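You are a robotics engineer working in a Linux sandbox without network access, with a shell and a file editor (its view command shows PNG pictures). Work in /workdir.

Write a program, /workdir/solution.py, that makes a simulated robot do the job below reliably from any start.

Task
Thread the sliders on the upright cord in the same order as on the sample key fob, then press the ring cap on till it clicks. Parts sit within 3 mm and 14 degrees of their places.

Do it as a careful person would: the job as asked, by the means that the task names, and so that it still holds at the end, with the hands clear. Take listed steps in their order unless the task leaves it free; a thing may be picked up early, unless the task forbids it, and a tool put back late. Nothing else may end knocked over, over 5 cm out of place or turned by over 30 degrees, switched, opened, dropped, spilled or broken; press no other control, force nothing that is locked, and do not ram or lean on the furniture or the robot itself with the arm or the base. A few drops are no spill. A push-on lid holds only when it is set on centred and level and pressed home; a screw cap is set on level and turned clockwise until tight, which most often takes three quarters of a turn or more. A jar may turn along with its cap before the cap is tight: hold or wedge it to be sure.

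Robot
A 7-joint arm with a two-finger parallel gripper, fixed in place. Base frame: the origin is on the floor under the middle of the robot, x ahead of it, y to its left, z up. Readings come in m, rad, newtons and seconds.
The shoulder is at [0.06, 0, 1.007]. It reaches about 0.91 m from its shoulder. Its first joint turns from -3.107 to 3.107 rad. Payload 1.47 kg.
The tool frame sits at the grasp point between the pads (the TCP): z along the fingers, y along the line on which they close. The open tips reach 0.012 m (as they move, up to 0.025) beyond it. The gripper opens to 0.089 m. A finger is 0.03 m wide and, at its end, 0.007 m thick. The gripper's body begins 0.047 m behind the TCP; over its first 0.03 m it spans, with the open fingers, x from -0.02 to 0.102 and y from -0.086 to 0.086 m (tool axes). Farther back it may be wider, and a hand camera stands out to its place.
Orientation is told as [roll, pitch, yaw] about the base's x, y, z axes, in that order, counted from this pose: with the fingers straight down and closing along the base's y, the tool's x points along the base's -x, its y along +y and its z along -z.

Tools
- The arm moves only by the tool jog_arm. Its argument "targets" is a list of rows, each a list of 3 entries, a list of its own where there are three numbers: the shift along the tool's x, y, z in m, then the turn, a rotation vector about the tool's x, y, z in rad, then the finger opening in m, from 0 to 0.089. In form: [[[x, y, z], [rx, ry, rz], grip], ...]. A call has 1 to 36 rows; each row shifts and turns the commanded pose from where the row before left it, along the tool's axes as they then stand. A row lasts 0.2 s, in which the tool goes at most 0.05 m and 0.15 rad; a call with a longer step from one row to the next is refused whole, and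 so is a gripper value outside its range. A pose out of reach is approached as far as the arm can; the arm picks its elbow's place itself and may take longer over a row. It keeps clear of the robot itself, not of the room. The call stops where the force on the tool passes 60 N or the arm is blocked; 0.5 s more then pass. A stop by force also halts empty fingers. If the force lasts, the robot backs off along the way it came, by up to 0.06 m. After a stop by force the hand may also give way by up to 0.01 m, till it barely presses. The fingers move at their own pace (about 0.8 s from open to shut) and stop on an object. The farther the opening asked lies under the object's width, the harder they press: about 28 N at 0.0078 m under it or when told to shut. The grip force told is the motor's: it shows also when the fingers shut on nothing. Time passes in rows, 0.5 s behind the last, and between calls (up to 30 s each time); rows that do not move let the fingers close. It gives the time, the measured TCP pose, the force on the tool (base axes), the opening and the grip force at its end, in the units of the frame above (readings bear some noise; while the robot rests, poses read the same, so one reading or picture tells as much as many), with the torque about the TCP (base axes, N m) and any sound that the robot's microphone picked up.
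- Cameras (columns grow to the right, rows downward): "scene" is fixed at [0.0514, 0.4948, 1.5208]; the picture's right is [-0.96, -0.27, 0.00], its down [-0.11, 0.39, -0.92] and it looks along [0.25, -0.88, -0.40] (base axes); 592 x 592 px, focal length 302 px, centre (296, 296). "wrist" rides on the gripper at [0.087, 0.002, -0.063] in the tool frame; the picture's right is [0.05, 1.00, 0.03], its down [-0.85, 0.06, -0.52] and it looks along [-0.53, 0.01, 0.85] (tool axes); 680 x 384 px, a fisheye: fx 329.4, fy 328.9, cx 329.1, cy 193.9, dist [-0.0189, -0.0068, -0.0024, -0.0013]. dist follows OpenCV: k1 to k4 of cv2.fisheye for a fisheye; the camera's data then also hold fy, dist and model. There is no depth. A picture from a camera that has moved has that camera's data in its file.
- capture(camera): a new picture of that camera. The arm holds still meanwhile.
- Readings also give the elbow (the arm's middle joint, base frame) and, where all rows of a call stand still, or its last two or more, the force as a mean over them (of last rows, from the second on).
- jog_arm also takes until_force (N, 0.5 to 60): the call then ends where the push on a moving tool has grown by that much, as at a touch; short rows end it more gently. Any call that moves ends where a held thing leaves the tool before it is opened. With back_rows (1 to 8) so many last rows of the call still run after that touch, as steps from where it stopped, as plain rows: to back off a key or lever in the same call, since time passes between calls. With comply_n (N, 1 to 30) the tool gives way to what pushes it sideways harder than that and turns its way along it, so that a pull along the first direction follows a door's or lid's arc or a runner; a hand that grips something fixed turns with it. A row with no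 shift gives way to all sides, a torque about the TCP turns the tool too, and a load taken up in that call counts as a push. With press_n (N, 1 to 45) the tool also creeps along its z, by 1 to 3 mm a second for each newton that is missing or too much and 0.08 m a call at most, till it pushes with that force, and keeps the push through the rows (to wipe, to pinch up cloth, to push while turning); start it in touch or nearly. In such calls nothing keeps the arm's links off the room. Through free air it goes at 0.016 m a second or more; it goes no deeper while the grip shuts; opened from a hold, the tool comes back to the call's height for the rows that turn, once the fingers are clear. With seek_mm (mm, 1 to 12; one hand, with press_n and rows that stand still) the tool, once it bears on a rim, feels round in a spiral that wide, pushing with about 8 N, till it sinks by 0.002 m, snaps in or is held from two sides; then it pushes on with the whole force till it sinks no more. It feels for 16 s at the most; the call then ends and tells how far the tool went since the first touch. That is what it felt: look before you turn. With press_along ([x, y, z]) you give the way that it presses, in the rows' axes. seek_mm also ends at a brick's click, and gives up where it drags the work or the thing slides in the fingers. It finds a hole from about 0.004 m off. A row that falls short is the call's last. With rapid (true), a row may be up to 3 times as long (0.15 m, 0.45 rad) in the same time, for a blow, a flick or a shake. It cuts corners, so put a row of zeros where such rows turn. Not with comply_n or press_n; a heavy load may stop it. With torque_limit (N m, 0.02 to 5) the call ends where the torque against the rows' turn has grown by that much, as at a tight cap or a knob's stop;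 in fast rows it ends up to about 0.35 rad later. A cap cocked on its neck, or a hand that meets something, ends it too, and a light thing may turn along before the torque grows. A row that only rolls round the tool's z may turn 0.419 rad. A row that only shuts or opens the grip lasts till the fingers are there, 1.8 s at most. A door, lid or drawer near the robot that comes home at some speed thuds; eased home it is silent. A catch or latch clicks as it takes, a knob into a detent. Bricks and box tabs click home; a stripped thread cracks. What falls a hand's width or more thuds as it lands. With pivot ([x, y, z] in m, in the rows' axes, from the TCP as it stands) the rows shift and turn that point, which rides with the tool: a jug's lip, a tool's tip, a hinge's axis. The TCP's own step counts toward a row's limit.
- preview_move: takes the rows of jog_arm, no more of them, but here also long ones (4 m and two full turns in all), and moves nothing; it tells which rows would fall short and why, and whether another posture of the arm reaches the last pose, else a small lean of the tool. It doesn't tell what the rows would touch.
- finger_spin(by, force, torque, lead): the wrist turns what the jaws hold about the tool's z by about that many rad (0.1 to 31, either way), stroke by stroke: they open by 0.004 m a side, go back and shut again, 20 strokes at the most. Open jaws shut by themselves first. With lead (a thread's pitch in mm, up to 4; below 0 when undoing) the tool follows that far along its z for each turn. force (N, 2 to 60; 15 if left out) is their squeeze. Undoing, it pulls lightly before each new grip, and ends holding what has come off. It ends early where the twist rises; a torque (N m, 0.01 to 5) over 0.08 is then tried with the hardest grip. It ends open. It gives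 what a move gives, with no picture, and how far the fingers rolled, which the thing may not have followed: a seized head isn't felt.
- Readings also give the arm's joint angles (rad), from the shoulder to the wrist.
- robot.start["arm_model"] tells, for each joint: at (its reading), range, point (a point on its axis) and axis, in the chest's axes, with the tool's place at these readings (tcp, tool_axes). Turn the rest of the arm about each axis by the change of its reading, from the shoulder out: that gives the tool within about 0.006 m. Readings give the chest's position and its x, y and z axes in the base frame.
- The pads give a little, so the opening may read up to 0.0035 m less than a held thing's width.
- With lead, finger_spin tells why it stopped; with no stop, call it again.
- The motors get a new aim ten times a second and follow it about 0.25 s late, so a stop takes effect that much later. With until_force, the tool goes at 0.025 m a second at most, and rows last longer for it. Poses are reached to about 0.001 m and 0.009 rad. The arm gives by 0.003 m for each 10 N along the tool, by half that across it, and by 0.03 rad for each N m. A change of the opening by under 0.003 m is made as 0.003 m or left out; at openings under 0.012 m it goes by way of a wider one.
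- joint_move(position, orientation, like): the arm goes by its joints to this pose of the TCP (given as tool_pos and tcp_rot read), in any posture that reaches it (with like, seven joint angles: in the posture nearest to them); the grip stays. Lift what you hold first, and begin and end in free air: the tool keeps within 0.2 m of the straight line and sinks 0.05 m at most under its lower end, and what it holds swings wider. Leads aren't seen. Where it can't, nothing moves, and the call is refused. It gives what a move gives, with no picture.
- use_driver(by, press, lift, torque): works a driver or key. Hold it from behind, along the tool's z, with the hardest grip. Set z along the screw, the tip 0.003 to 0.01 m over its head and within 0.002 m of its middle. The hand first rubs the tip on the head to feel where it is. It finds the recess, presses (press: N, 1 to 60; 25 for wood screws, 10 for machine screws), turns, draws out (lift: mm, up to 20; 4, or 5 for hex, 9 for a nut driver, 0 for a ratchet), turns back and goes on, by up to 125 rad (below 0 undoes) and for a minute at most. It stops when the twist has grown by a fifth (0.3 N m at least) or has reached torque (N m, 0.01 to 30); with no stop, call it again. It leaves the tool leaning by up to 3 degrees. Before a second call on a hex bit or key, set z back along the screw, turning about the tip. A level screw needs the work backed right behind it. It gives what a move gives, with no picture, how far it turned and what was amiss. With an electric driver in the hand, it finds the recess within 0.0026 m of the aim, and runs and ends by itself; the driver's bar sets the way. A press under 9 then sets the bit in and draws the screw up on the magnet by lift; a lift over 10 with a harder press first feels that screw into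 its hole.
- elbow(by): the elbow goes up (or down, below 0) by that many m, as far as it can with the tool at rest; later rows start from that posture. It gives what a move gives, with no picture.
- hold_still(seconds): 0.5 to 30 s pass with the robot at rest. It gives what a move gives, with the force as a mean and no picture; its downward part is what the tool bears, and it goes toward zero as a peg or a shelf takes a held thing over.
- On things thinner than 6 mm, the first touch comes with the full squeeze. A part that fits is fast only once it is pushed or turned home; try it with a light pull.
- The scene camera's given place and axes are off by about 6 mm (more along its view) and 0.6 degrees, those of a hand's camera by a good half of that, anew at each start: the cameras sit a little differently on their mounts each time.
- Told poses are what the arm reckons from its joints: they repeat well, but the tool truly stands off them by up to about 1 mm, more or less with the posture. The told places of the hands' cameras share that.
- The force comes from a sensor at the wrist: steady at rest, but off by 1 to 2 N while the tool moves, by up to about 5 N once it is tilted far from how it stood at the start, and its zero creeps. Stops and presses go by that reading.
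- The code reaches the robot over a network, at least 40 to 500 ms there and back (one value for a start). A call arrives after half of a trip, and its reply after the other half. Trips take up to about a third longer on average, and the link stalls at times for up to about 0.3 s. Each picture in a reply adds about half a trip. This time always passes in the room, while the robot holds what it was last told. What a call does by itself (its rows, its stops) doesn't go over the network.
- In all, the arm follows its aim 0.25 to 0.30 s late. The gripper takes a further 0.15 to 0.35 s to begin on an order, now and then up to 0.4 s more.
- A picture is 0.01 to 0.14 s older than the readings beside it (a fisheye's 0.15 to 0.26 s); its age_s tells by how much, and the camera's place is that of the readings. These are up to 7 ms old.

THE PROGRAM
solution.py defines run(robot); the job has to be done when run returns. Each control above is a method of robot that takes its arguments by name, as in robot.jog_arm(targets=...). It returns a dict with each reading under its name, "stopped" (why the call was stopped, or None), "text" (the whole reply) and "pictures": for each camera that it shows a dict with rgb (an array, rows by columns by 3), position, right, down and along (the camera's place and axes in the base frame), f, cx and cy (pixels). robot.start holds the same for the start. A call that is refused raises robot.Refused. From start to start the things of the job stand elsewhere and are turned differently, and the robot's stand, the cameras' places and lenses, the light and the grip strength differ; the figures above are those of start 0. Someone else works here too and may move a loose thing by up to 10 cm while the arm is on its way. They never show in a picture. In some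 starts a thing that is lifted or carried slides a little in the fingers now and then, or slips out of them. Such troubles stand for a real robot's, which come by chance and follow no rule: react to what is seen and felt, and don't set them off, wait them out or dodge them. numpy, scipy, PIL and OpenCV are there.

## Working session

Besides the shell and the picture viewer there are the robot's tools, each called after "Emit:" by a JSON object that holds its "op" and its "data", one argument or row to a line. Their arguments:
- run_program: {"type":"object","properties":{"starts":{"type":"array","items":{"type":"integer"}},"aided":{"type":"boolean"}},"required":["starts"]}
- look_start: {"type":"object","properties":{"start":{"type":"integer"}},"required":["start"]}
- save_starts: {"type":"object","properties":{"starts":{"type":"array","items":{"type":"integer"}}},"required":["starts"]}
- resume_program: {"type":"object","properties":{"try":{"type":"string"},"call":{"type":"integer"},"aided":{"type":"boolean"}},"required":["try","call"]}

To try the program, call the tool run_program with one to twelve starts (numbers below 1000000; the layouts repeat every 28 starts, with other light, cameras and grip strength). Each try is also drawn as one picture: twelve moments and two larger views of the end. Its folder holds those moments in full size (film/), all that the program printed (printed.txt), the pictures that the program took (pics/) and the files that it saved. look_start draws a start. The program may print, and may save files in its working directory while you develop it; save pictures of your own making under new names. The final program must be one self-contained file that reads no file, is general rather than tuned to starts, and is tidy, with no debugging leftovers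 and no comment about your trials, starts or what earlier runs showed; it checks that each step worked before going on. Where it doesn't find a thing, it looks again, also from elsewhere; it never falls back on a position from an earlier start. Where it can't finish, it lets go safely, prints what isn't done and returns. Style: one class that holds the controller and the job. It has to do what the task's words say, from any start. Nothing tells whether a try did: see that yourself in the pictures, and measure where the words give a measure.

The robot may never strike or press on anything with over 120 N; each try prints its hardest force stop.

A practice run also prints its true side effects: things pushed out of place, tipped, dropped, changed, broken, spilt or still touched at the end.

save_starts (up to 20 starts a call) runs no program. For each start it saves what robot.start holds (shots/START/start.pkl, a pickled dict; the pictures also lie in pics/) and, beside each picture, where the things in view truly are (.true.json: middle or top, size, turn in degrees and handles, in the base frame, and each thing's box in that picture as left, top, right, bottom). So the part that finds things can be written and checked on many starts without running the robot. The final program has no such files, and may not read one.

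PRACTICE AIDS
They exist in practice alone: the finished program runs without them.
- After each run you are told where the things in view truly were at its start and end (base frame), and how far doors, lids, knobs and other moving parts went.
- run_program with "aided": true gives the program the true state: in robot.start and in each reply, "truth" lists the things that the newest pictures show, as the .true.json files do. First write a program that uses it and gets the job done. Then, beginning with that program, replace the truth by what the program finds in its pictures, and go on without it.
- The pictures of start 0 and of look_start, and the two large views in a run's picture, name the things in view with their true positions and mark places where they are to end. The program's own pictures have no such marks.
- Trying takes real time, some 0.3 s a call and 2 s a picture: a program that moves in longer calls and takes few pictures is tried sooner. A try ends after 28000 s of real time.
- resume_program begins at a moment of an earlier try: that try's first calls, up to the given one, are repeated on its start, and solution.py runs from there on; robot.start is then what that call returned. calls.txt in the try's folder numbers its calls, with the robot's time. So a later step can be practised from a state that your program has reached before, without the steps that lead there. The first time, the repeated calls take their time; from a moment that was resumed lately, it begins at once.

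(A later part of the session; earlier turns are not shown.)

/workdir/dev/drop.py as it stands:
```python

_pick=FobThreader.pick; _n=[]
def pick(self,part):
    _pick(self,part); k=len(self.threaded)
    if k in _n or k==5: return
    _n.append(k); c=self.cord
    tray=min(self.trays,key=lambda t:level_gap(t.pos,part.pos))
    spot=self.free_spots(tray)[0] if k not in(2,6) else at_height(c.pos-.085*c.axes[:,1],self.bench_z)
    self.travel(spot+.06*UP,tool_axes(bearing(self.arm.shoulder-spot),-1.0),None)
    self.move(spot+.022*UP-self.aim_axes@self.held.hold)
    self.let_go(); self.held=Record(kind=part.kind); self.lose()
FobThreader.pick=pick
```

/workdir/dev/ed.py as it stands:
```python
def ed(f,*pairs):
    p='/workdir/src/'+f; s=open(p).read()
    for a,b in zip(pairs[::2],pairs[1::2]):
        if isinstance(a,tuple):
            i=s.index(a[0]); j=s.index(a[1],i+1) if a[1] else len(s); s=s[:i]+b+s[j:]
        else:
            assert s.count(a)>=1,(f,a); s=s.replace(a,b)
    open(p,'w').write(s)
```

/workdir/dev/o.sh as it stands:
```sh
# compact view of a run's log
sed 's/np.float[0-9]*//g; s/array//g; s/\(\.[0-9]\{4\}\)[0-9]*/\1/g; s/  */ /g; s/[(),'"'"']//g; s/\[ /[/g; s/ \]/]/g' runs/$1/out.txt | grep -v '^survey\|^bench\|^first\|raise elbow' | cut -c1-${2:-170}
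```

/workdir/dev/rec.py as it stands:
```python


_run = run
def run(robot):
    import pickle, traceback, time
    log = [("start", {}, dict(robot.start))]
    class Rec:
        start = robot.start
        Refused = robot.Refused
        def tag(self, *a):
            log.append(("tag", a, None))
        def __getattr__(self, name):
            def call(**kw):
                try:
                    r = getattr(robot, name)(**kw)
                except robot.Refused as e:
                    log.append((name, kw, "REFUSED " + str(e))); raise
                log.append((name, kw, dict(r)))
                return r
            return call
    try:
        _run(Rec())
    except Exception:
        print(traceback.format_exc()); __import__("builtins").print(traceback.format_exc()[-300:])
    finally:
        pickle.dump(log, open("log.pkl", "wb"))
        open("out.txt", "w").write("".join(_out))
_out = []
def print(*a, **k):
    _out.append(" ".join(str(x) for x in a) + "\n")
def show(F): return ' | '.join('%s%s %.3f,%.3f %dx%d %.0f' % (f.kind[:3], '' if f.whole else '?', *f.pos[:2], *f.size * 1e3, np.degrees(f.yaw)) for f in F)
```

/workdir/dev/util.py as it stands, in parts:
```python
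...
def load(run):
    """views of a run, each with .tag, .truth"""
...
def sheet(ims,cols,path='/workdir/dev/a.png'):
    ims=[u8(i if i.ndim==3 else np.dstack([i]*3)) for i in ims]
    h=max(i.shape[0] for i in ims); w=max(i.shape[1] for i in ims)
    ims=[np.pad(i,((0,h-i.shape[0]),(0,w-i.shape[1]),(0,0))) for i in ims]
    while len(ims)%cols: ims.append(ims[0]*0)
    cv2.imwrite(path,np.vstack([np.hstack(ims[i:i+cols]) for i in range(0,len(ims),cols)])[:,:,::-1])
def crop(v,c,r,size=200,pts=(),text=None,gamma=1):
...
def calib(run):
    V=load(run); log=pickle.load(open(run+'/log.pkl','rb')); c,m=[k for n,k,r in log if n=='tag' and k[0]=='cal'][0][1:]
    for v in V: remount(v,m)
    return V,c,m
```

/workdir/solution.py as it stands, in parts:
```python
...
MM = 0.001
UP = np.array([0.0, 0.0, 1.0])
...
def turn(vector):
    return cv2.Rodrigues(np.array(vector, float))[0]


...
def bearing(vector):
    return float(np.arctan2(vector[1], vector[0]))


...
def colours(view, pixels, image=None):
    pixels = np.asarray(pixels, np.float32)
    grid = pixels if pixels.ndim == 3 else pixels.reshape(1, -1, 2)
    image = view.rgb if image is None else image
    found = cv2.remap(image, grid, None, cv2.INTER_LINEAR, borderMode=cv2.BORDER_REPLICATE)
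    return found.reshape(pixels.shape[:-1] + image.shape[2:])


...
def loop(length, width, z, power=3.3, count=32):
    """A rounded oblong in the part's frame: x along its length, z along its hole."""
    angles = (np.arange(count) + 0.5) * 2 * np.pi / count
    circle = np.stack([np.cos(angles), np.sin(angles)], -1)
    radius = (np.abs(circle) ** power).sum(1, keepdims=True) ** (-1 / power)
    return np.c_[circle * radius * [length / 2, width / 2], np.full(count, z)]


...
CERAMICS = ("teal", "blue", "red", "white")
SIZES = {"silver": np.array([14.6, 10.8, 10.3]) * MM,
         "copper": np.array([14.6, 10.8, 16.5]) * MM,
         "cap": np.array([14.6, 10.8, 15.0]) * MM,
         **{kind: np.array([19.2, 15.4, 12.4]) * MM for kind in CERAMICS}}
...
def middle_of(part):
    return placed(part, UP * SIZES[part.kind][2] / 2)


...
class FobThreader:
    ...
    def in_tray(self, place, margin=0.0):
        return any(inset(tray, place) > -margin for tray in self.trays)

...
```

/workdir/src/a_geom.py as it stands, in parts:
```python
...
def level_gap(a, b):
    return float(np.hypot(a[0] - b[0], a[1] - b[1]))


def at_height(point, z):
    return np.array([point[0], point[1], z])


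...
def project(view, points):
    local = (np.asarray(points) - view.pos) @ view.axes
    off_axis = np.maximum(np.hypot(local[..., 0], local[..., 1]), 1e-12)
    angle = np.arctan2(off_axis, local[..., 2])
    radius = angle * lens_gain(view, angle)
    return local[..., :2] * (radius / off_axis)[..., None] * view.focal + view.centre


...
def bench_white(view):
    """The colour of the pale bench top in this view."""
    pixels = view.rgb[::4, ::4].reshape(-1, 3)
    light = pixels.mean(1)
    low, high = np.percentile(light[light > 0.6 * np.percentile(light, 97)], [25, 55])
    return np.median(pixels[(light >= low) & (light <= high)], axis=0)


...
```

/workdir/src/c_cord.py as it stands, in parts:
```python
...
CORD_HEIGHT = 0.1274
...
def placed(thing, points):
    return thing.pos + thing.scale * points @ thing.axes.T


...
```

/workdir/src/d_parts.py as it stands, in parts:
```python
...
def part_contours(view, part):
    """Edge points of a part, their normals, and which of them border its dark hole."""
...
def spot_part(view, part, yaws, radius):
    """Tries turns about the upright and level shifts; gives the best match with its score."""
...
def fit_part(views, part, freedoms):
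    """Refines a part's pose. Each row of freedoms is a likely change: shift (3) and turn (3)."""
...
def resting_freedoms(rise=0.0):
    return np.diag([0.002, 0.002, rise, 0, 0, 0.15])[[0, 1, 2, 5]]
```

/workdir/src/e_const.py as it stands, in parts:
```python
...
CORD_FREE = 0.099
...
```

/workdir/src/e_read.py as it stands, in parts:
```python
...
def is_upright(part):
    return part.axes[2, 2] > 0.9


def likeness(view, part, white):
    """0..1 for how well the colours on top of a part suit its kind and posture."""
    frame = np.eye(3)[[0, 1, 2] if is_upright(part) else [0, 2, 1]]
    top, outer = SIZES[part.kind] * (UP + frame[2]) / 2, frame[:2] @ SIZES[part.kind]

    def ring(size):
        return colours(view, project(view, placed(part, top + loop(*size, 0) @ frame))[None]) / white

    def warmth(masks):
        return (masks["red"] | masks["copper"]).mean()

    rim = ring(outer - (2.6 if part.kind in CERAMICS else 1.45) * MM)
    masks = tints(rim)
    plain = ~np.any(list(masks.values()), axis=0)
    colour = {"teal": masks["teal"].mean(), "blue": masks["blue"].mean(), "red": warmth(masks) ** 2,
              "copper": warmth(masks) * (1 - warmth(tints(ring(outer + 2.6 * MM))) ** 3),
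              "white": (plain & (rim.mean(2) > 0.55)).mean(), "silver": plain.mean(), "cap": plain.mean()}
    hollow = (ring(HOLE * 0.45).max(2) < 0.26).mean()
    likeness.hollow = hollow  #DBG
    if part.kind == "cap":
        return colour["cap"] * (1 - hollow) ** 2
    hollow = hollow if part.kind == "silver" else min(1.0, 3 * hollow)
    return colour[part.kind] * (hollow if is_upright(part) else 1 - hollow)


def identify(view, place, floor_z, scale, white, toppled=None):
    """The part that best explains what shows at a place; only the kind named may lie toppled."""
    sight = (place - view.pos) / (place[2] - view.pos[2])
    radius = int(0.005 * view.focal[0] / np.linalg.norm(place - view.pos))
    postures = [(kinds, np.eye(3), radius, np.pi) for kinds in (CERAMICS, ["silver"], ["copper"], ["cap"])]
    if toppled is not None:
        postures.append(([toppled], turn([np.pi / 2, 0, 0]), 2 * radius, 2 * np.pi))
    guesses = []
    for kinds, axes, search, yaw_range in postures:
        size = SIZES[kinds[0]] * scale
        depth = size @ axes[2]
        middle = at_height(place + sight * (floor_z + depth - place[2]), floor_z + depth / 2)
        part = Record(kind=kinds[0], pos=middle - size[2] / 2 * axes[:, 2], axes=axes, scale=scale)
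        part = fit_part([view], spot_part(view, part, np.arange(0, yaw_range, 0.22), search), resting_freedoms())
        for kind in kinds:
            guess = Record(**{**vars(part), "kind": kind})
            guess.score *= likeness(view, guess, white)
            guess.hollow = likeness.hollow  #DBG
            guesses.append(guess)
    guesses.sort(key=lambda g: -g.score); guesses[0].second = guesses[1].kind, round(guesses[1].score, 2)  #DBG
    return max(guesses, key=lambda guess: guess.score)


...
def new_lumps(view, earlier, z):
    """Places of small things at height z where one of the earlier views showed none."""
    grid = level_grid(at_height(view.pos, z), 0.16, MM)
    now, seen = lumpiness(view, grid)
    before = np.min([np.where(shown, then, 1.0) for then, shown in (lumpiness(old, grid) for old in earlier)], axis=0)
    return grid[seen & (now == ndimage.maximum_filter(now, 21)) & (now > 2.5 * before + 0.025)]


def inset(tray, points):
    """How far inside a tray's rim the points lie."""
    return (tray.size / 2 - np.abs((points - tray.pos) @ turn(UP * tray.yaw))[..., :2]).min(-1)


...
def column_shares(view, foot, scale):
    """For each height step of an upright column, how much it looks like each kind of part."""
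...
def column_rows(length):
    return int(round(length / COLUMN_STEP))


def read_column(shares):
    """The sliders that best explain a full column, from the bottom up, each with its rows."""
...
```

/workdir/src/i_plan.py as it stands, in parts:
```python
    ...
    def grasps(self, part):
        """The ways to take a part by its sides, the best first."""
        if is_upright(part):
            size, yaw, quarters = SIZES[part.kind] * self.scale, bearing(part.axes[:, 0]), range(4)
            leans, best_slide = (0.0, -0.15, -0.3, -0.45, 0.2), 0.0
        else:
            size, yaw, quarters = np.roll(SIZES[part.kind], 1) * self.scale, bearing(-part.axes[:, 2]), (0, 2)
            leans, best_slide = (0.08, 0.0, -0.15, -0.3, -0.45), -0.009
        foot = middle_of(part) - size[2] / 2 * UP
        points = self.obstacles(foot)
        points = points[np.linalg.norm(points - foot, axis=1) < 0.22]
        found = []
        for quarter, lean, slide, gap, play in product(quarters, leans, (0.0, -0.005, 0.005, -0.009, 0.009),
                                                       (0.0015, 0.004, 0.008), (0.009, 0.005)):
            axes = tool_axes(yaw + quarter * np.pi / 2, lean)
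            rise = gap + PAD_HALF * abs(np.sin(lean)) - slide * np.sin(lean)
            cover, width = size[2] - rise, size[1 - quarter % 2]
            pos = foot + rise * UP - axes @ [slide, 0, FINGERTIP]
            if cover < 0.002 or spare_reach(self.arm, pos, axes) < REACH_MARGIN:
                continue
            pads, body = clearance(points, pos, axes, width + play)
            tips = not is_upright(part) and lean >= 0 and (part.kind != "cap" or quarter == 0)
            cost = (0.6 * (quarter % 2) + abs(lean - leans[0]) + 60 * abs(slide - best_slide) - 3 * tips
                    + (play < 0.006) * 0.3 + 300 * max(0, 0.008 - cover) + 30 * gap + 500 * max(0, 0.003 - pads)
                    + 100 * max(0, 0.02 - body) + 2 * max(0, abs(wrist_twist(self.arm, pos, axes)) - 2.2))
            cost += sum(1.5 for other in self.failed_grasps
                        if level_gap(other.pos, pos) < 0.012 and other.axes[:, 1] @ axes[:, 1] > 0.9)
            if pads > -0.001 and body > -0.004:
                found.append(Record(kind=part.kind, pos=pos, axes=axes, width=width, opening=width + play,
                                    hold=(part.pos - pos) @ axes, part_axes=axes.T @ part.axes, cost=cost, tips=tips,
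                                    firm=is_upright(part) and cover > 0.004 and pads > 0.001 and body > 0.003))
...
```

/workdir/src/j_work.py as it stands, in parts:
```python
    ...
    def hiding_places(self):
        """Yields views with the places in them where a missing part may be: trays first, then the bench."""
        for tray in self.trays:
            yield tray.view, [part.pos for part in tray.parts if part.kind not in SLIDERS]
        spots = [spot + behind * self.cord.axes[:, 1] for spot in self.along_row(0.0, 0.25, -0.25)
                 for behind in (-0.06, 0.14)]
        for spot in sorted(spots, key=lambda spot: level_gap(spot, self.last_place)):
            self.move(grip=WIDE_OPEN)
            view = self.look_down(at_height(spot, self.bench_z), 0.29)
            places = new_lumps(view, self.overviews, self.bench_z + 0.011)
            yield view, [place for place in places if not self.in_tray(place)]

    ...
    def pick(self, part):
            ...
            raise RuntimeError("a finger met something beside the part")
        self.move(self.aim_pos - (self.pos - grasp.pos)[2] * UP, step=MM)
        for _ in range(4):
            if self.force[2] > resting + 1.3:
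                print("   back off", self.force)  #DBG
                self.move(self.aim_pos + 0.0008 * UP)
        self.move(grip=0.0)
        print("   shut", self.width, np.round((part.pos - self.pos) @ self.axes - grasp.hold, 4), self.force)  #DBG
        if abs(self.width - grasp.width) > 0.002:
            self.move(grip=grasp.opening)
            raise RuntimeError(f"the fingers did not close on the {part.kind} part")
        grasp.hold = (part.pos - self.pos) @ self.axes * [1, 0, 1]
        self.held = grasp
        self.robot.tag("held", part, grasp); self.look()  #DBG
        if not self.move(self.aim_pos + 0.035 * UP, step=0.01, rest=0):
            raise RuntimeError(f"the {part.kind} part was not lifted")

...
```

```bash
cd /workdir && for r in 121 122; do sh dev/o.sh 020_start$r 130 | grep "strays\|close\|set down\|^ at \|Trying\|shut" | uniq | head -32; done; rm dev/a.png; python3 - <<'E'
exec(open('dev/util.py').read())
ims=[]
for run,kind in (('121','white'),('122','copper'),('122','silver')):
    V,c,m=calib('runs/020_start'+run); n=0
    for v in V:
        for t in v.truth or []:
            p=np.array(t['centre'])
            if kind in t['name'] and 'slider' in t['name'] and 45<t['tilt']<135 and level_gap(p,v.pos)<.12 and v.tag[0] in('scan','close') and n<4:
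                n+=1; g=identify(v,p+[0,0,.005],t['foot_top_z'][0],c.scale,bench_white(v),kind)
                ims.append(crop(v,project(v,p),30,170,[project(v,placed(g,part_contours(v,g)[0]))],text='%s%d %.2f %s %.2f'%(g.kind[:3],np.argmax(g.axes[2]),g.score,g.second[0][:3],g.second[1]),gamma=.7))
sheet(ims,6)
E
```

```text
 close 0.16 silver True 0.62 teal 0.0 [-0.3 -0.1 0.] 3
 shut 0.0 [0.0009 0.0005 0.0004] [-0.06 -0.19 0.18]
Trying again: the fingers did not close on the silver part.
 close 0.16 silver True 0.6 teal 0.0 [-0.1 0.2 0.] -1
 shut 0.0152 [0.0006 0.0001 0.0002] [-0.38 -0.38 0.47]
Trying again: the silver part slipped out of the fingers.
 close 0.16 silver True 0.61 teal 0.0 [-0. 0.2 0.] -1
 shut 0.0112 [-0.0004 -0.0003 -0.0005] [0.25 0.14 0.52]
 close 0.16 teal True 0.46 silver 0.01 [0. -0. 0.] 1
 shut 0.0161 [0.0007 -0.0007 -0.] [0.33 1.22 -0.18]
Trying again: the teal part slipped out of the fingers.
 close 0.16 teal True 0.43 silver 0.06 [0. -0.1 0.] -2
 shut 0.0161 [0.0001 0.0004 -0.0003] [-0.3 -0.29 1.]
 close 0.16 white True 0.62 silver 0.25 [-0.1 0.4 0.] 1
 shut 0.0161 [0. 0.0002 0.0006] [-0.09 -0.21 0.85]
Trying again: the white part slipped out of the fingers.
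 strays []
 strays [cap 0.4]
 strays [cap 0.11 cap 0.03 teal 0.22 white 0.13 silver 0.22 cap 0.17 cap 0.18 silver 0.14 cap 0.17 cap 0.21]
 strays [silver 0.07 silver 0.27 silver 0.12 silver 0.26 silver 0.07 silver 0.2]
 strays [cap 0.16 cap 0.06 cap 0.08 cap 0.18 white 0.19 white 0.08 cap 0.15]
 strays [silver 0.05 white 0.37 silver 0.05 silver 0.26 white 0.13 white 0.12 copper 0.11]
 close 0.16 cap True 0.32 white 0.27 [-0.8 -9.6 -7.9] -79
 strays [cap 0.11 silver 0.28]
 strays [cap 0.1 silver 0.22 cap 0.29 white 0.36 cap 0.11 cap 0.1 white 0.12 white 0.12 white 0.13]
 close 0.16 cap True 0.3 white 0.28 [5.4 -6.3 -7.9] -88
Trying again: no white part was found.
 strays []
 strays [cap 0.38]
 strays [white 0.15 silver 0.23 cap 0.16 cap 0.17 silver 0.18 cap 0.14 cap 0.19]
 strays [silver 0.09 silver 0.25 silver 0.13 silver 0.25 silver 0.05 silver 0.19]
 strays [cap 0.17 cap 0.15 cap 0.07 cap 0.18 cap 0.16 cap 0.13]
 close 0.16 silver True 0.58 teal 0.0 [-0.1 0. 0.] -1
 shut 0.0139 [-0.0002 0.0001 0.0004] [-0.13 0.03 0.08]
Trying again: the silver part slipped out of the fingers.
 close 0.22 silver True 0.57 white 0.02 [0.2 -0.2 0.] 0
 shut 0.0105 [0.0004 0.0005 0.001] [0.09 0.13 0.2]
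 close 0.16 teal True 0.48 silver 0.03 [0.2 -0. 0.] 0
 shut 0.015 [-0.0002 -0.0003 0.0002] [0.19 0.07 -0.01]
Trying again: the teal part slipped out of the fingers.
 close 0.16 teal True 0.5 cap 0.01 [-0.2 0.4 0.] 1
 shut 0.015 [-0.0002 -0.0002 0.0001] [0.19 -0.16 0.05]
 close 0.16 white True 0.56 cap 0.23 [0.6 -0.2 0.] 0
 shut 0.015 [-0.0005 -0.0003 0.0003] [0.21 0.13 0.28]
Trying again: the white part slipped out of the fingers.
 strays [cap 0.02 cap 0.26]
 strays [cap 0.35]
 strays [silver 0.11 silver 0.26 white 0.48 cap 0.06 silver 0.28 cap 0.27 white 0.1]
 close 0.16 white True 0.36 silver 0.19 [0.3 -0.1 0.] -5
 close 0.25 white True 0.46 silver 0.27 [-0.3 -0.1 0.] 2
 shut 0.0187 [0.0002 -0.0004 0.0003] [-0.12 0.06 -0.11]
 close 0.16 copper True 0.39 cap 0.01 [0.1 0.4 0.] -4
 shut 0.0105 [-0.0002 0. 0.0002] [0.22 0.06 -0.03]
Trying again: the copper part slipped out of the fingers.
 strays [cap 0.02 cap 0.3]
 strays [copper 0.15 cap 0.38]
 strays [silver 0.11 silver 0.24 silver 0.28 cap 0.08 cap 0.17 cap 0.25 copper 0.18]
 strays [silver 0.09 silver 0.07 cap 0.25 cap 0.18 silver 0.08 cap 0.3 silver 0.07 silver 0.23 silver 0.26]
 strays [silver 0.35 cap 0.14 cap 0.08 cap 0.06 cap 0.19 cap 0.02]
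 strays [cap 0.14 copper 0.17 copper 0.06 cap 0.07 cap 0.11 cap 0.07 cap 0.05 cap 0.07]
 strays [cap 0.25 silver 0.24 silver 0.12 silver 0.26]
 strays [silver 0.29 cap 0.22 cap 0.26 cap 0.21 silver 0.29]
Trying again: no copper part was found.
 strays [cap 0.02 cap 0.25]
```

View /workdir/dev/a.png

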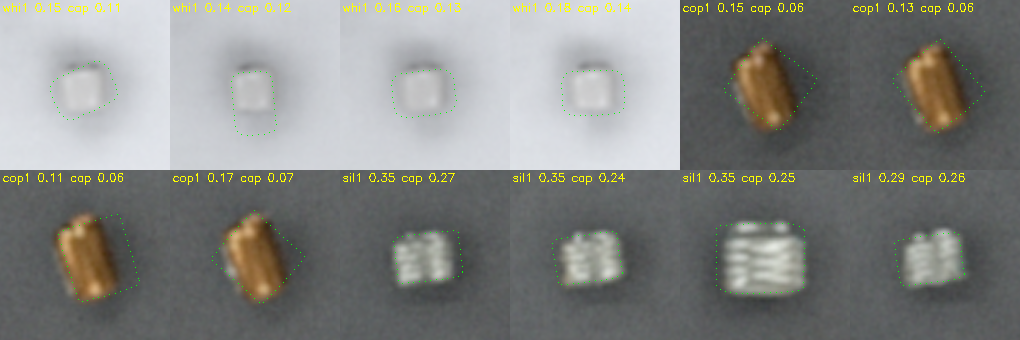

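```bash
cd /workdir && python3 - <<'E'
exec(open('dev/ed.py').read())
ed('e_read.py',
'''    frame = np.eye(3)[[0, 1, 2] if is_upright(part) else [0, 2, 1]]
''','''    frame = np.eye(3)[np.argsort(np.round(part.axes[2]), kind="stable")]
''',
'rim = ring(outer - (2.6 if part.kind in CERAMICS else 1.45) * MM)','rim = ring(outer - (2.6 if part.kind in CERAMICS or not is_upright(part) else 1.45) * MM)',
'''        postures.append(([toppled], turn([np.pi / 2, 0, 0]), 2 * radius, 2 * np.pi))
''','''        postures += [([toppled], turn(fall), 2 * radius, 2 * np.pi) for fall in ([np.pi / 2, 0, 0], [0, -np.pi / 2, 0])]
''',
'guess.score *= likeness(view, guess, white)\n','guess.score *= likeness(view, guess, white) * (1 - 0.12 * axes[2, 0])\n',
'return max(guesses, key=lambda guess: guess.score)','return max(guesses, key=lambda guess: guess.score * (1.3 if guess.kind == toppled else 1.0))',
('    return grid[seen & (now ==','\n\ndef inset'),'''    places = grid[seen & (now == ndimage.maximum_filter(now, 21)) & (now > 2.5 * before + 0.025)]
    pale = (view.rgb / bench_white(view)).min(2)
    return [place for place in places
            if (colours(view, project(view, place + loop(0.05, 0.05, 0.0)), pale) > 0.62).mean() > 0.7]
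''')
ed('i_plan.py',
'''            size, yaw, quarters = np.roll(SIZES[part.kind], 1) * self.scale, bearing(-part.axes[:, 2]), (0, 2)
''','''            yaw, quarters = bearing(-part.axes[:, 2]), (0, 2)
''',
'''            size, yaw, quarters = SIZES[part.kind] * self.scale, bearing(part.axes[:, 0]), range(4)
''','''            yaw, quarters = bearing(part.axes[:, 0]), range(4)
''',
'''        foot = middle_of(part) - size[2]''','''        size = np.abs(turn(-yaw * UP) @ part.axes) @ SIZES[part.kind] * self.scale
        foot = middle_of(part) - size[2]''')
ed('j_work.py','if abs(self.width - grasp.width) > 0.002:','if abs(self.width - grasp.width) > (0.002 if is_upright(part) else 0.005):',
'if not self.in_tray(place)]','if not self.in_tray(place, 0.01)]')
E
sed -i 's/if k in _n or k==5: return/if k in _n or k<3: return/; s/not in(2,6)/not in(4,)/' dev/drop.py; cat src/*.py dev/drop.py dev/rec.py > solution.py; python3 -c "import solution"
```

```text
(no output)
```

Emit:
{"op": "run_program", "data": {
  "starts": [121,122],
  "aided": true
}}

```text
start 121: the program ran to its end; ended at 1626 s after 820 calls; force stops 0; side effects: fob cap is still touched; picture: runs/021_start121/film.png
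truly, at the start (base frame, m): silver grooved slider middle [0.522, -0.039, 0.813], turned 16.0 degrees; teal ceramic slider middle [0.626, -0.4, 0.814], turned -137.0 degrees; copper crystal slider middle [0.658, -0.462, 0.816], turned -99.0 degrees; red ceramic slider middle [0.537, -0.102, 0.814], turned 105.0 degrees; teal ceramic slider middle [0.588, 0.014, 0.814], turned -32.0 degrees; silver grooved slider middle [0.571, -0.447, 0.813], turned -177.0 degrees; ring cap middle [0.599, -0.486, 0.82], turned -25.0 degrees; upright leather cord middle [0.625, -0.265, 0.873], turned -90.0 degrees
truly, at the end (base frame, m): teal ceramic slider middle [0.625, -0.265, 0.902], turned 93.0 degrees; white ceramic slider middle [0.625, -0.265, 0.86], turned 92.0 degrees; copper crystal slider middle [0.625, -0.265, 0.875], turned 91.0 degrees; red ceramic slider middle [0.625, -0.265, 0.89], turned 94.0 degrees; teal ceramic slider middle [0.625, -0.265, 0.847], turned -88.0 degrees; silver grooved slider middle [0.625, -0.265, 0.914], turned 90.0 degrees; ring cap middle [0.625, -0.259, 0.942], turned 10.0 degrees; upright leather cord middle [0.625, -0.265, 0.873], turned -90.0 degrees; blue ceramic slider middle [0.57, -0.121, 0.814], turned -66.0 degrees; glue cap middle [0.807, -0.191, 0.874], turned -81.0 degrees; findings tray middle [0.615, -0.441, 0.808], turned -72.0 degrees; glue bottle middle [0.807, -0.191, 0.845], turned -81.0 degrees; polishing cloth middle [0.803, -0.298, 0.804], its own corners [[0.733, -0.24, 0.804], [0.747, -0.363, 0.805], [0.87, -0.355, 0.804], [0.856, -0.232, 0.804]], 100% lying open; bead tray middle [0.575, -0.064, 0.808], turned -66.0 degrees; bronze ribbed magnetic clasp half middle [0.735, -0.076, 0.809], turned -105.0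 degrees; bronze plain magnetic clasp half middle [0.738, -0.064, 0.809], turned -111.0 degrees
truly, parts that move: turntable switch slides from 0 (shut) to 25 (open) mm: 0 at the start, 0 to 0 on the way, 0 at the end
            ~~~~~~~~^^^^^^^^^^^^^
  File "solution.py", line 1438, in add
    self.start_on_cord()
    ~~~~~~~~~~~~~~~~~~^^
  File "solution.py", line 1385, in start_on_cord
    raise RuntimeError(f"the {grasp.kind} part caught on the cord's tip")
RuntimeError: the cap part caught on the cord's tip

start 122: the program ran to its end; ended at 1745 s after 967 calls; force stops 0; side effects: fob cap is still touched; picture: runs/021_start122/film.png
truly, at the start (base frame, m): silver grooved slider middle [0.561, 0.185, 0.81], turned -104.0 degrees; teal ceramic slider middle [0.639, 0.136, 0.811], turned -148.0 degrees; white ceramic slider middle [0.706, -0.235, 0.811], turned 52.0 degrees; copper crystal slider middle [0.673, -0.259, 0.813], turned 84.0 degrees; red ceramic slider middle [0.571, 0.142, 0.811], turned 93.0 degrees; teal ceramic slider middle [0.616, 0.215, 0.811], turned 22.0 degrees; silver grooved slider middle [0.653, -0.193, 0.81], turned -135.0 degrees; ring cap middle [0.713, -0.264, 0.817], turned 53.0 degrees; findings tray middle [0.681, -0.234, 0.806], turned -79.0 degrees; upright leather cord middle [0.667, -0.073, 0.866], turned -83.0 degrees; sample key fob middle [0.675, -0.405, 0.868], turned -99.0 degrees
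truly, at the end (base frame, m): silver grooved slider middle [0.667, -0.073, 0.831], turned -93.0 degrees; teal ceramic slider middle [0.667, -0.074, 0.893], turned 99.0 degrees; white ceramic slider middle [0.667, -0.073, 0.854], turned 99.0 degrees; copper crystal slider middle [0.667, -0.073, 0.868], turned 96.0 degrees; red ceramic slider middle [0.667, -0.073, 0.881], turned 101.0 degrees; teal ceramic slider middle [0.667, -0.073, 0.842], turned -86.0 degrees; silver grooved slider middle [0.667, -0.073, 0.904], turned 97.0 degrees; ring cap middle [0.667, -0.068, 0.93], turned -164.0 degrees; upright leather cord middle [0.667, -0.074, 0.866], turned -83.0 degrees; findings tray middle [0.681, -0.234, 0.806], turned -79.0 degrees; blue ceramic slider middle [0.602, 0.1, 0.811], turned -73.0 degrees; polishing cloth middle [0.848, -0.085, 0.801], its own corners [[0.772, -0.036, 0.801], [0.801, -0.156, 0.802], [0.922, -0.132, 0.801], [0.892, -0.012, 0.801]], 100% lying open; glue cap middle [0.859, 0.056, 0.867], turned -18.0 degrees; glue bottle middle [0.859, 0.056, 0.839], turned -18.0 degrees; bead tray middle [0.613, 0.153, 0.806], turned -73.0 degrees; bronze ribbed magnetic clasp half middle [0.816, 0.115, 0.806], turned -63.0 degrees
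truly, parts that move: turntable switch slides from 0 (shut) to 26 (open) mm: 0 at the start, 0 to 0 on the way, 0 at the end
            ~~~~~~~~^^^^^^^^^^^^^
  File "solution.py", line 1438, in add
    self.start_on_cord()
    ~~~~~~~~~~~~~~~~~~^^
  File "solution.py", line 1385, in start_on_cord
    raise RuntimeError(f"the {grasp.kind} part caught on the cord's tip")
RuntimeError: the cap part caught on the cord's tip
```

```bash
cd /workdir && for r in 121 122; do echo == $r; sh dev/o.sh 021_start$r 120 | sed -n '/slipped/,$p' | grep "strays\|close.*False\|set down\|^ at \|Trying\|^ADD\|Done\|blocked" | sed 's/^ADD \([a-z]*\).*/ADD \1/' | uniq | head -42; done
```

```text
== 121
Trying again: the copper part slipped out of the fingers.
ADD copper
 strays []
 strays [copper 0.23 cap 0.39]
 close 0.16 copper False 0.36 copper 0.34 [-1.2 0.3 0.] -2
 close 0.16 copper False 0.36 copper 0.35 [0.9 1.2 0.] 1
 set down True -0.7 [-1.279 -1.351 1.988 2.585 1.388 0.019 0.429]
 at [-0.2 0.1 0.8]
ADD red
Trying again: the red part slipped out of the fingers.
ADD red
 strays []
 strays [cap 0.37]
 strays [red 0.46]
ADD teal
Trying again: the teal part slipped out of the fingers.
ADD teal
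 strays []
 strays [teal 0.33 cap 0.4]
 close 0.16 teal False 0.37 teal 0.27 [-9.7 7.7 0.] -3
 close 0.16 teal False 0.39 teal 0.27 [-0.1 -0. 0.] 0
 set down True 0.7 [0.003 0.108 -0.407 2.585 1.843 1.011 -2.644]
 at [0.5 0.1 0.7]
ADD silver
Trying again: the silver part slipped out of the fingers.
ADD silver
ADD cap
Trying again: the cap part slipped out of the fingers.
ADD cap
 close 0.16 cap False 0.37 cap 0.36 [6.9 -3.6 7.5] 1
 set down False 0.0 [-0.168 0.195 0.14 2.112 -0.037 0.916 0.026]
 at [-0.5 0. 0.2]
 close 0.16 cap False 0.34 cap 0.34 [7.2 0.7 7.5] -1
 set down False 0.0 [-0.211 0.195 0.185 2.115 -0.047 0.911 0.037]
 at [0.3 0.1 -0.2]
 close 0.16 cap False 0.38 cap 0.33 [7.9 1.1 7.5] -2
 set down False 0.0 [-0.342 0.204 0.323 2.114 -0.084 0.915 0.065]
 at [-0.4 0.8 -0.1]
Trying again: no grasp of the cap part reaches the cord.
ADD cap
 close 0.16 cap False 0.31 cap 0.31 [7.8 1.4 7.5] 0
 set down False 0.0 [-0.457 0.215 0.44 2.114 -0.115 0.918 0.084]
== 122
Trying again: the copper part slipped out of the fingers.
ADD copper
 strays []
 strays [copper 0.21 cap 0.38]
 close 0.16 copper False 0.24 copper 0.15 [0. 0.1 0.] -2
 close 0.16 copper False 0.23 copper 0.13 [0.1 0.1 0.] 1
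 set down True 0.7 [0.295 0.307 -0.234 2.311 1.892 0.974 -2.56]
 at [0.1 0.2 0.4]
ADD red
Trying again: the red part slipped out of the fingers.
ADD red
 strays []
 strays [cap 0.39]
 strays [red 0.44]
 close 0.16 red False 0.43 red 0.32 [-12. 0.3 0.] 0
 close 0.16 red False 0.43 red 0.32 [11.9 -0.8 0.] -1
 set down False 0.0 [0.232 0.171 0.089 2.368 -0.08 0.154 0.065]
 at [1.2 -0.2 -0.1]
 strays [red 0.39]
 close 0.16 red False 0.41 red 0.35 [0.4 -0.3 0.] -1
 close 0.16 red False 0.42 red 0.34 [-0.1 -0. 0.] 0
Trying again: the fingers did not close on the red part.
ADD red
 strays [red 0.4]
 close 0.16 red False 0.41 red 0.33 [0.3 0.3 0.] 0
 close 0.16 red False 0.41 red 0.34 [0.3 0.1 0.] 0
 set down True -0.35 [-1.382 -1.3 1.812 2.608 -0.176 -0.744 1.494]
 at [0.1 -0.7 0.3]
ADD teal
Trying again: the teal part slipped out of the fingers.
ADD teal
 strays [teal 0.41]
 close 0.16 teal False 0.46 teal 0.33 [-9.2 -6.7 0.] -1
 close 0.16 teal False 0.44 teal 0.35 [-0.2 -0.2 0.] 0
 set down True -0.35 [-1.4 -1.316 1.801 2.594 -0.206 -0.756 1.52]
 at [-0.2 -0.7 0.5]
ADD silver
Trying again: the silver part slipped out of the fingers.
ADD silver
 strays []
 strays [silver 0.37 silver 0.24]
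 close 0.16 silver False 0.25 silver 0.22 [4. 2. 0.] 84
```

```bash
cd /workdir && python3 - <<'E'
exec(open('dev/ed.py').read())
ed('e_read.py',
'''    postures = [(kinds, np.eye(3), radius, np.pi) for kinds in (CERAMICS, ["silver"], ["copper"], ["cap"])]
''','''    postures = [(kinds, np.eye(3), 1, 1.0) for kinds in (CERAMICS, ["silver"], ["copper"], ["cap"])]
''',
('        postures += [([toppled]','        size = SIZES[kinds'),'''        postures += [([toppled], turn(fall), 2, weight * (1.35 if toppled == "cap" else 1.0))
                     for fall, weight in [([np.pi / 2, 0, 0], 1.0), ([0, -np.pi / 2, 0], 0.88)]]
    guesses = []
    for kinds, axes, leeway, weight in postures:
''',
'''        part = fit_part([view], spot_part(view, part, np.arange(0, yaw_range, 0.22), search), resting_freedoms())
''','''        part = spot_part(view, part, np.arange(0, leeway * np.pi, 0.22), leeway * radius)
        part = fit_part([view], part, resting_freedoms())
''','(1 - 0.12 * axes[2, 0])','weight')
ed('i_plan.py','- 3 * tips','- 6 * tips')
E
rm dev/a.png; python3 - <<'E'
exec(open('dev/util.py').read())
ims=[]
for run in ('121','122'):
    V,c,m=calib('runs/021_start'+run)
    for v in [v for v in V if v.tag[0]=='close' and v.tag[1].kind=='cap'][:14:2]:
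        t=[t for t in v.truth if 'ring cap' in t['name']][0]; p=np.array(t['centre'])
        g=identify(v,p+[0.002,0.002,.005],t['foot_top_z'][0],c.scale,bench_white(v),'cap')
        ims.append(crop(v,project(v,p),40,170,[project(v,placed(g,part_contours(v,g)[0]))],text='%d %.2f %.2f t%d h%d'%(np.argmax(g.axes[2]),g.score,g.second[1],t['tilt'],np.ptp(t['foot_top_z'])*1e3),gamma=.7))
sheet(ims,7)
R=[]
for run in sorted(glob.glob('runs/01[67]*')):
    V,c,m=calib(run)
    for v in [v for v in V if v.tag[0]=='close' and v.tag[1].kind=='cap']:
        part=v.tag[1]; p=identify(v,part.pos+.011*UP,part.pos[2],c.scale,bench_white(v),'cap'); R.append((int(is_upright(p)),round(float(p.second[1]/p.score),2)))
print(R)
E
```

```text
[(1, 0.66), (1, 0.66), (1, 0.67), (1, 0.78), (1, 0.79), (1, 0.62), (1, 0.59), (1, 0.65), (1, 0.8), (1, 0.62), (1, 0.69)]
```

View /workdir/dev/a.png

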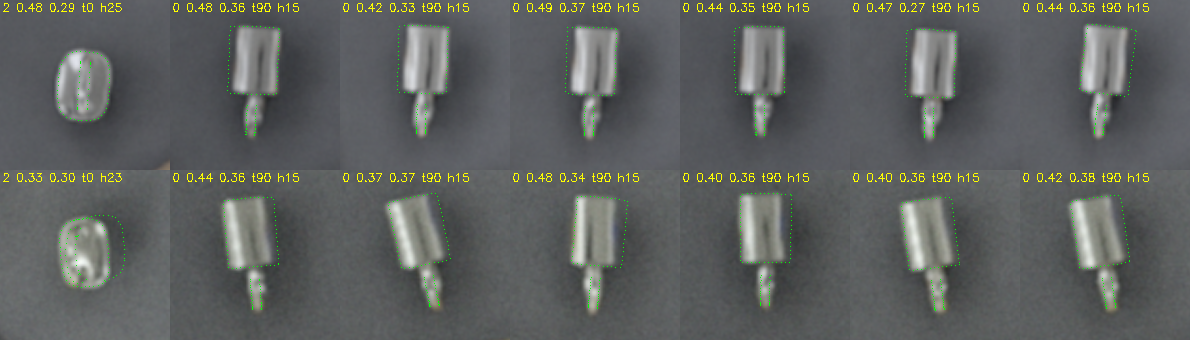

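```bash
cd /workdir && python3 - <<'E'
exec(open('dev/util.py').read())
R={}; F=[]
for run in sorted(glob.glob('runs/01[4-7]*')):
    try: V,c,m=calib(run)
    except Exception: continue
    for v in [v for v in V if v.tag[0]=='stack']:
        _,cord,bz,kinds=v.tag; s=column_shares(v,at_height(cord.pos,bz),cord.scale); kind=kinds[-1]
        z=CORD_HEIGHT-CORD_FREE+sum(SIZES[k][2] for k in kinds[:-1]); row=column_rows(z); end=row+column_rows(SIZES[kind][2]); rows=slice(row+7,end-5)
        above=s['cord'][end+6:column_rows(CORD_HEIGHT)-6]
        cs=s['cord'][rows].mean()
        R.setdefault(kind if cs<.5 else 'absent',[]).append([s[kind if kind!='cap' else 'silver'][rows].mean(),cs,ndimage.uniform_filter1d(above,20).min() if len(above) else 1,s['crystals'][rows].mean()])
        if kind=='cap' and cs<.5: F.append([k for k,_ in read_column(s)]==kinds[:-1])
for k,x in R.items(): print(k,len(x),np.round(np.min(x,0),2),np.round(np.max(x,0),2))
print(F)
E
```

```text
absent 22 [0.   0.89 0.98 0.  ] [0.   1.   1.   0.11]
silver 31 [0.61 0.   0.86 0.6 ] [0.99 0.27 1.   0.94]
teal 31 [0.78 0.   0.85 0.  ] [1.   0.27 1.   0.01]
white 15 [0.43 0.   0.85 0.07] [0.92 0.19 1.   0.34]
copper 15 [0.72 0.   0.68 0.13] [0.93 0.07 1.   0.81]
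red 15 [0.87 0.   0.78 0.  ] [1.   0.13 1.   0.  ]
cap 15 [0.55 0.   1.   0.38] [0.71 0.01 1.   0.96]
[False, True, True, True, True, True, True, True, True, True, True, True, True, True, True]
```

```bash
cd /workdir && sed -n '/touch ring/,$p' runs/017_start115/out.txt | grep push | awk -F'[][]' '{split($2,a," "); split($4,b," "); printf "%s(%s) ", a[3], b[3]}'; echo; sed -n '/touch ring/,$p' runs/017_start113/out.txt | grep push | awk -F'[][]' '{split($2,a," "); split($4,b," "); printf "%s(%s) ", a[3], b[3]}'; echo; python3 - <<'E'
import pickle
log=pickle.load(open('runs/017_start115/log.pkl','rb'))
L=[l for l in log if l[0]=='jog_arm']
i=[j for j,l in enumerate(L) if 'snap' in l[2]['text']][0]
for n,k,r in L[i-1:i+2]: print(len(k['targets']),[l for l in r['text'].splitlines() if not l.startswith(('chest','joint','elbow','tcp','grip','fing'))])
E
```

```text
2.82(-0.2) 5.93(-0.4) 8.29(-0.5) 10.28(-0.4) 12.56(-0.5) 15.32(-0.6) 17.53(-0.7) 19.56(-0.8) 22.89(-0.8) 24.94(-0.9) 27.08(-1.2) 29.68(-1.3) 31.97(-1.3) 33.96(-1.4) 37.15(-1.4) 39.39(-1.4) 40.63(-1.5) 
2.93(-0.2) 6.69(-0.6) 9.09(-0.6) 11.63(-0.7) 14.32(-0.8) 16.22(-2.) 
5 ['t: 614.0', 'tool_pos: [0.6728, -0.272, 0.9605]', 'force: [0.3, -0.3, 39.2]', 'mean force: [0.39, -0.31, 39.39]', 'ft_torque: [0.02, -0.08, -0.01]']
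5 ['t: 616.2', 'tool_pos: [0.6734, -0.273, 0.9604]', 'force: [-0.2, -0.3, 3.3]', 'mean force: [0.31, -0.1, 40.63]', 'ft_torque: [0.05, -0.02, -0.01]', 'heard: snap', 'stops so far: 1', 'stopped in row 5: the arm was blocked; the commanded pose is now the measured one']
3 ['t: 617.4', 'tool_pos: [0.6715, -0.2715, 0.9607]', 'force: [0.0, -0.4, 2.3]', 'mean force: [-0.04, -0.31, 2.14]', 'ft_torque: [0.05, 0.0, -0.01]', 'stops so far: 1']
```

```bash
cd /workdir && tail -4 runs/017_start115/calls.txt | cut -c1-80; cat > solution.py <<'E'
def run(robot):
    print(robot.start["force"], robot.start["tool_pos"])
    for n in (40, 45, 45):
        r = robot.jog_arm(targets=[[[0,0,0],[0,0,0],0.0]]*6, press_n=n)
        print(n, r["force"], r.get("mean force"), r["tool_pos"], r["stopped"], "snap" in r["text"])
    for n in range(3):
        r = robot.jog_arm(targets=[[[0,0,-.003*(n>0)],[0,0,0],0.0]]*5+[[[0,0,0],[0,0,0],0.0]]*2)
        print(r["force"], r["tool_pos"], r["stopped"])
E
```

```text
371 616.2 s jog_arm
372 617.4 s jog_arm
373 617.6 s capture
374 618.9 s jog_arm
```

Emit:
{"op": "resume_program", "data": {
  "try": "017_start115",
  "call": 365,
  "aided": true
}}

```text
start 115: the program ran to its end; ended at 618 s after 6 calls; force stops 0; side effects: fob cap is still touched; picture: runs/022_start115/film.png
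truly, at the start (base frame, m): silver grooved slider middle [0.565, -0.431, 0.818], turned -77.0 degrees; teal ceramic slider middle [0.671, -0.133, 0.819], turned -128.0 degrees; white ceramic slider middle [0.641, -0.377, 0.819], turned -58.0 degrees; copper crystal slider middle [0.639, -0.458, 0.821], turned -79.0 degrees; red ceramic slider middle [0.693, -0.037, 0.819], turned 94.0 degrees; teal ceramic slider middle [0.608, -0.05, 0.819], turned 84.0 degrees; silver grooved slider middle [0.587, -0.395, 0.818], turned 64.0 degrees; ring cap middle [0.621, 0.001, 0.825], turned 135.0 degrees; blue ceramic slider middle [0.61, -0.114, 0.819], turned -101.0 degrees; upright leather cord middle [0.672, -0.271, 0.871], turned -94.0 degrees; bead tray middle [0.645, -0.069, 0.814], turned -101.0 degrees
truly, at the end (base frame, m): silver grooved slider middle [0.679, -0.274, 0.907], turned 92.0 degrees; teal ceramic slider middle [0.674, -0.272, 0.848], turned -99.0 degrees; white ceramic slider middle [0.675, -0.272, 0.859], turned -95.0 degrees; copper crystal slider middle [0.675, -0.273, 0.872], turned -95.0 degrees; red ceramic slider middle [0.677, -0.273, 0.886], turned 87.0 degrees; teal ceramic slider middle [0.678, -0.273, 0.897], turned 89.0 degrees; ring cap middle [0.68, -0.274, 0.925], turned -95.0 degrees; glue cap middle [0.845, -0.226, 0.872], turned -42.0 degrees; bronze ribbed magnetic clasp half middle [0.798, -0.18, 0.814], turned -140.0 degrees; findings tray middle [0.613, -0.414, 0.815], turned -103.0 degrees; glue bottle middle [0.845, -0.226, 0.846], turned -42.0 degrees; bronze plain magnetic clasp half middle [0.806, -0.173, 0.814], turned -143.0 degrees; blue ceramic slider middle [0.61, -0.113, 0.819], turned -101.0 degrees; polishing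 cloth middle [0.848, -0.317, 0.81], its own corners [[0.782, -0.254, 0.81], [0.787, -0.377, 0.811], [0.91, -0.378, 0.81], [0.905, -0.254, 0.81]], 100% lying open; bead tray middle [0.645, -0.069, 0.814], turned -101.0 degrees; leather bangle middle [0.856, -0.473, 0.817], turned -109.0 degrees
[0.5, -0.4, 27.2] [0.6735, -0.272, 0.9607]
40 [0.9, -0.5, 39.0] [0.59, -0.49, 35.97] [0.6752, -0.2732, 0.9596] None True
45 [-0.4, -0.4, 3.3] [0.93, -0.69, 43.08] [0.6778, -0.2739, 0.9603] stopped in row 6: the arm was blocked; the commanded pose is now the measured one False
45 [-0.2, -0.6, 35.9] [-0.02, -0.44, 22.31] [0.6858, -0.2776, 0.9586] None False
[0.2, -1.4, 36.0] [0.6854, -0.2784, 0.9587] None
[0.7, -0.5, 22.6] [0.6821, -0.2758, 0.9593] None
[0.0, -0.4, 8.3] [0.679, -0.2743, 0.96] None
```

```bash
cd /workdir && python3 - <<'E'
exec(open('dev/util.py').read())
R={}
for run in sorted(glob.glob('runs/01[4-7]*')+glob.glob('runs/021*')):
    try: V,c,m=calib(run)
    except Exception: continue
    for v in [v for v in V if v.tag[0]=='stack']:
        _,cord,bz,kinds=v.tag; s=column_shares(v,at_height(cord.pos,bz),cord.scale); kind=kinds[-1]
        z=CORD_HEIGHT-CORD_FREE+sum(SIZES[k][2] for k in kinds[:-1]); row=column_rows(z); end=row+column_rows(SIZES[kind][2]); rows=slice(row+7,end-5)
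        bare=slice(row+5,column_rows(CORD_HEIGHT)-5); h=s['cord'][bare]<.4; e=min(len(h),column_rows(SIZES[kind][2]))
        R.setdefault(kind if s['cord'][rows].mean()<.5 else 'absent',[]).append([h.sum()/e,s[kind if kind!='cap' else 'silver'][bare][h].sum()/max(1,h.sum())])
for k,x in R.items(): print(k,len(x),np.round(np.min(x,0),2),np.round(np.max(x,0),2))
E
```

```text
absent 44 [0. 0.] [0.04 1.  ]
silver 35 [0.46 0.73] [0.81 0.99]
teal 35 [0.48 0.99] [0.81 1.  ]
white 17 [0.55 0.59] [0.81 0.82]
copper 17 [0.68 0.72] [0.88 0.91]
red 17 [0.58 0.98] [0.84 1.  ]
cap 15 [0.9  0.55] [1.   0.75]
```

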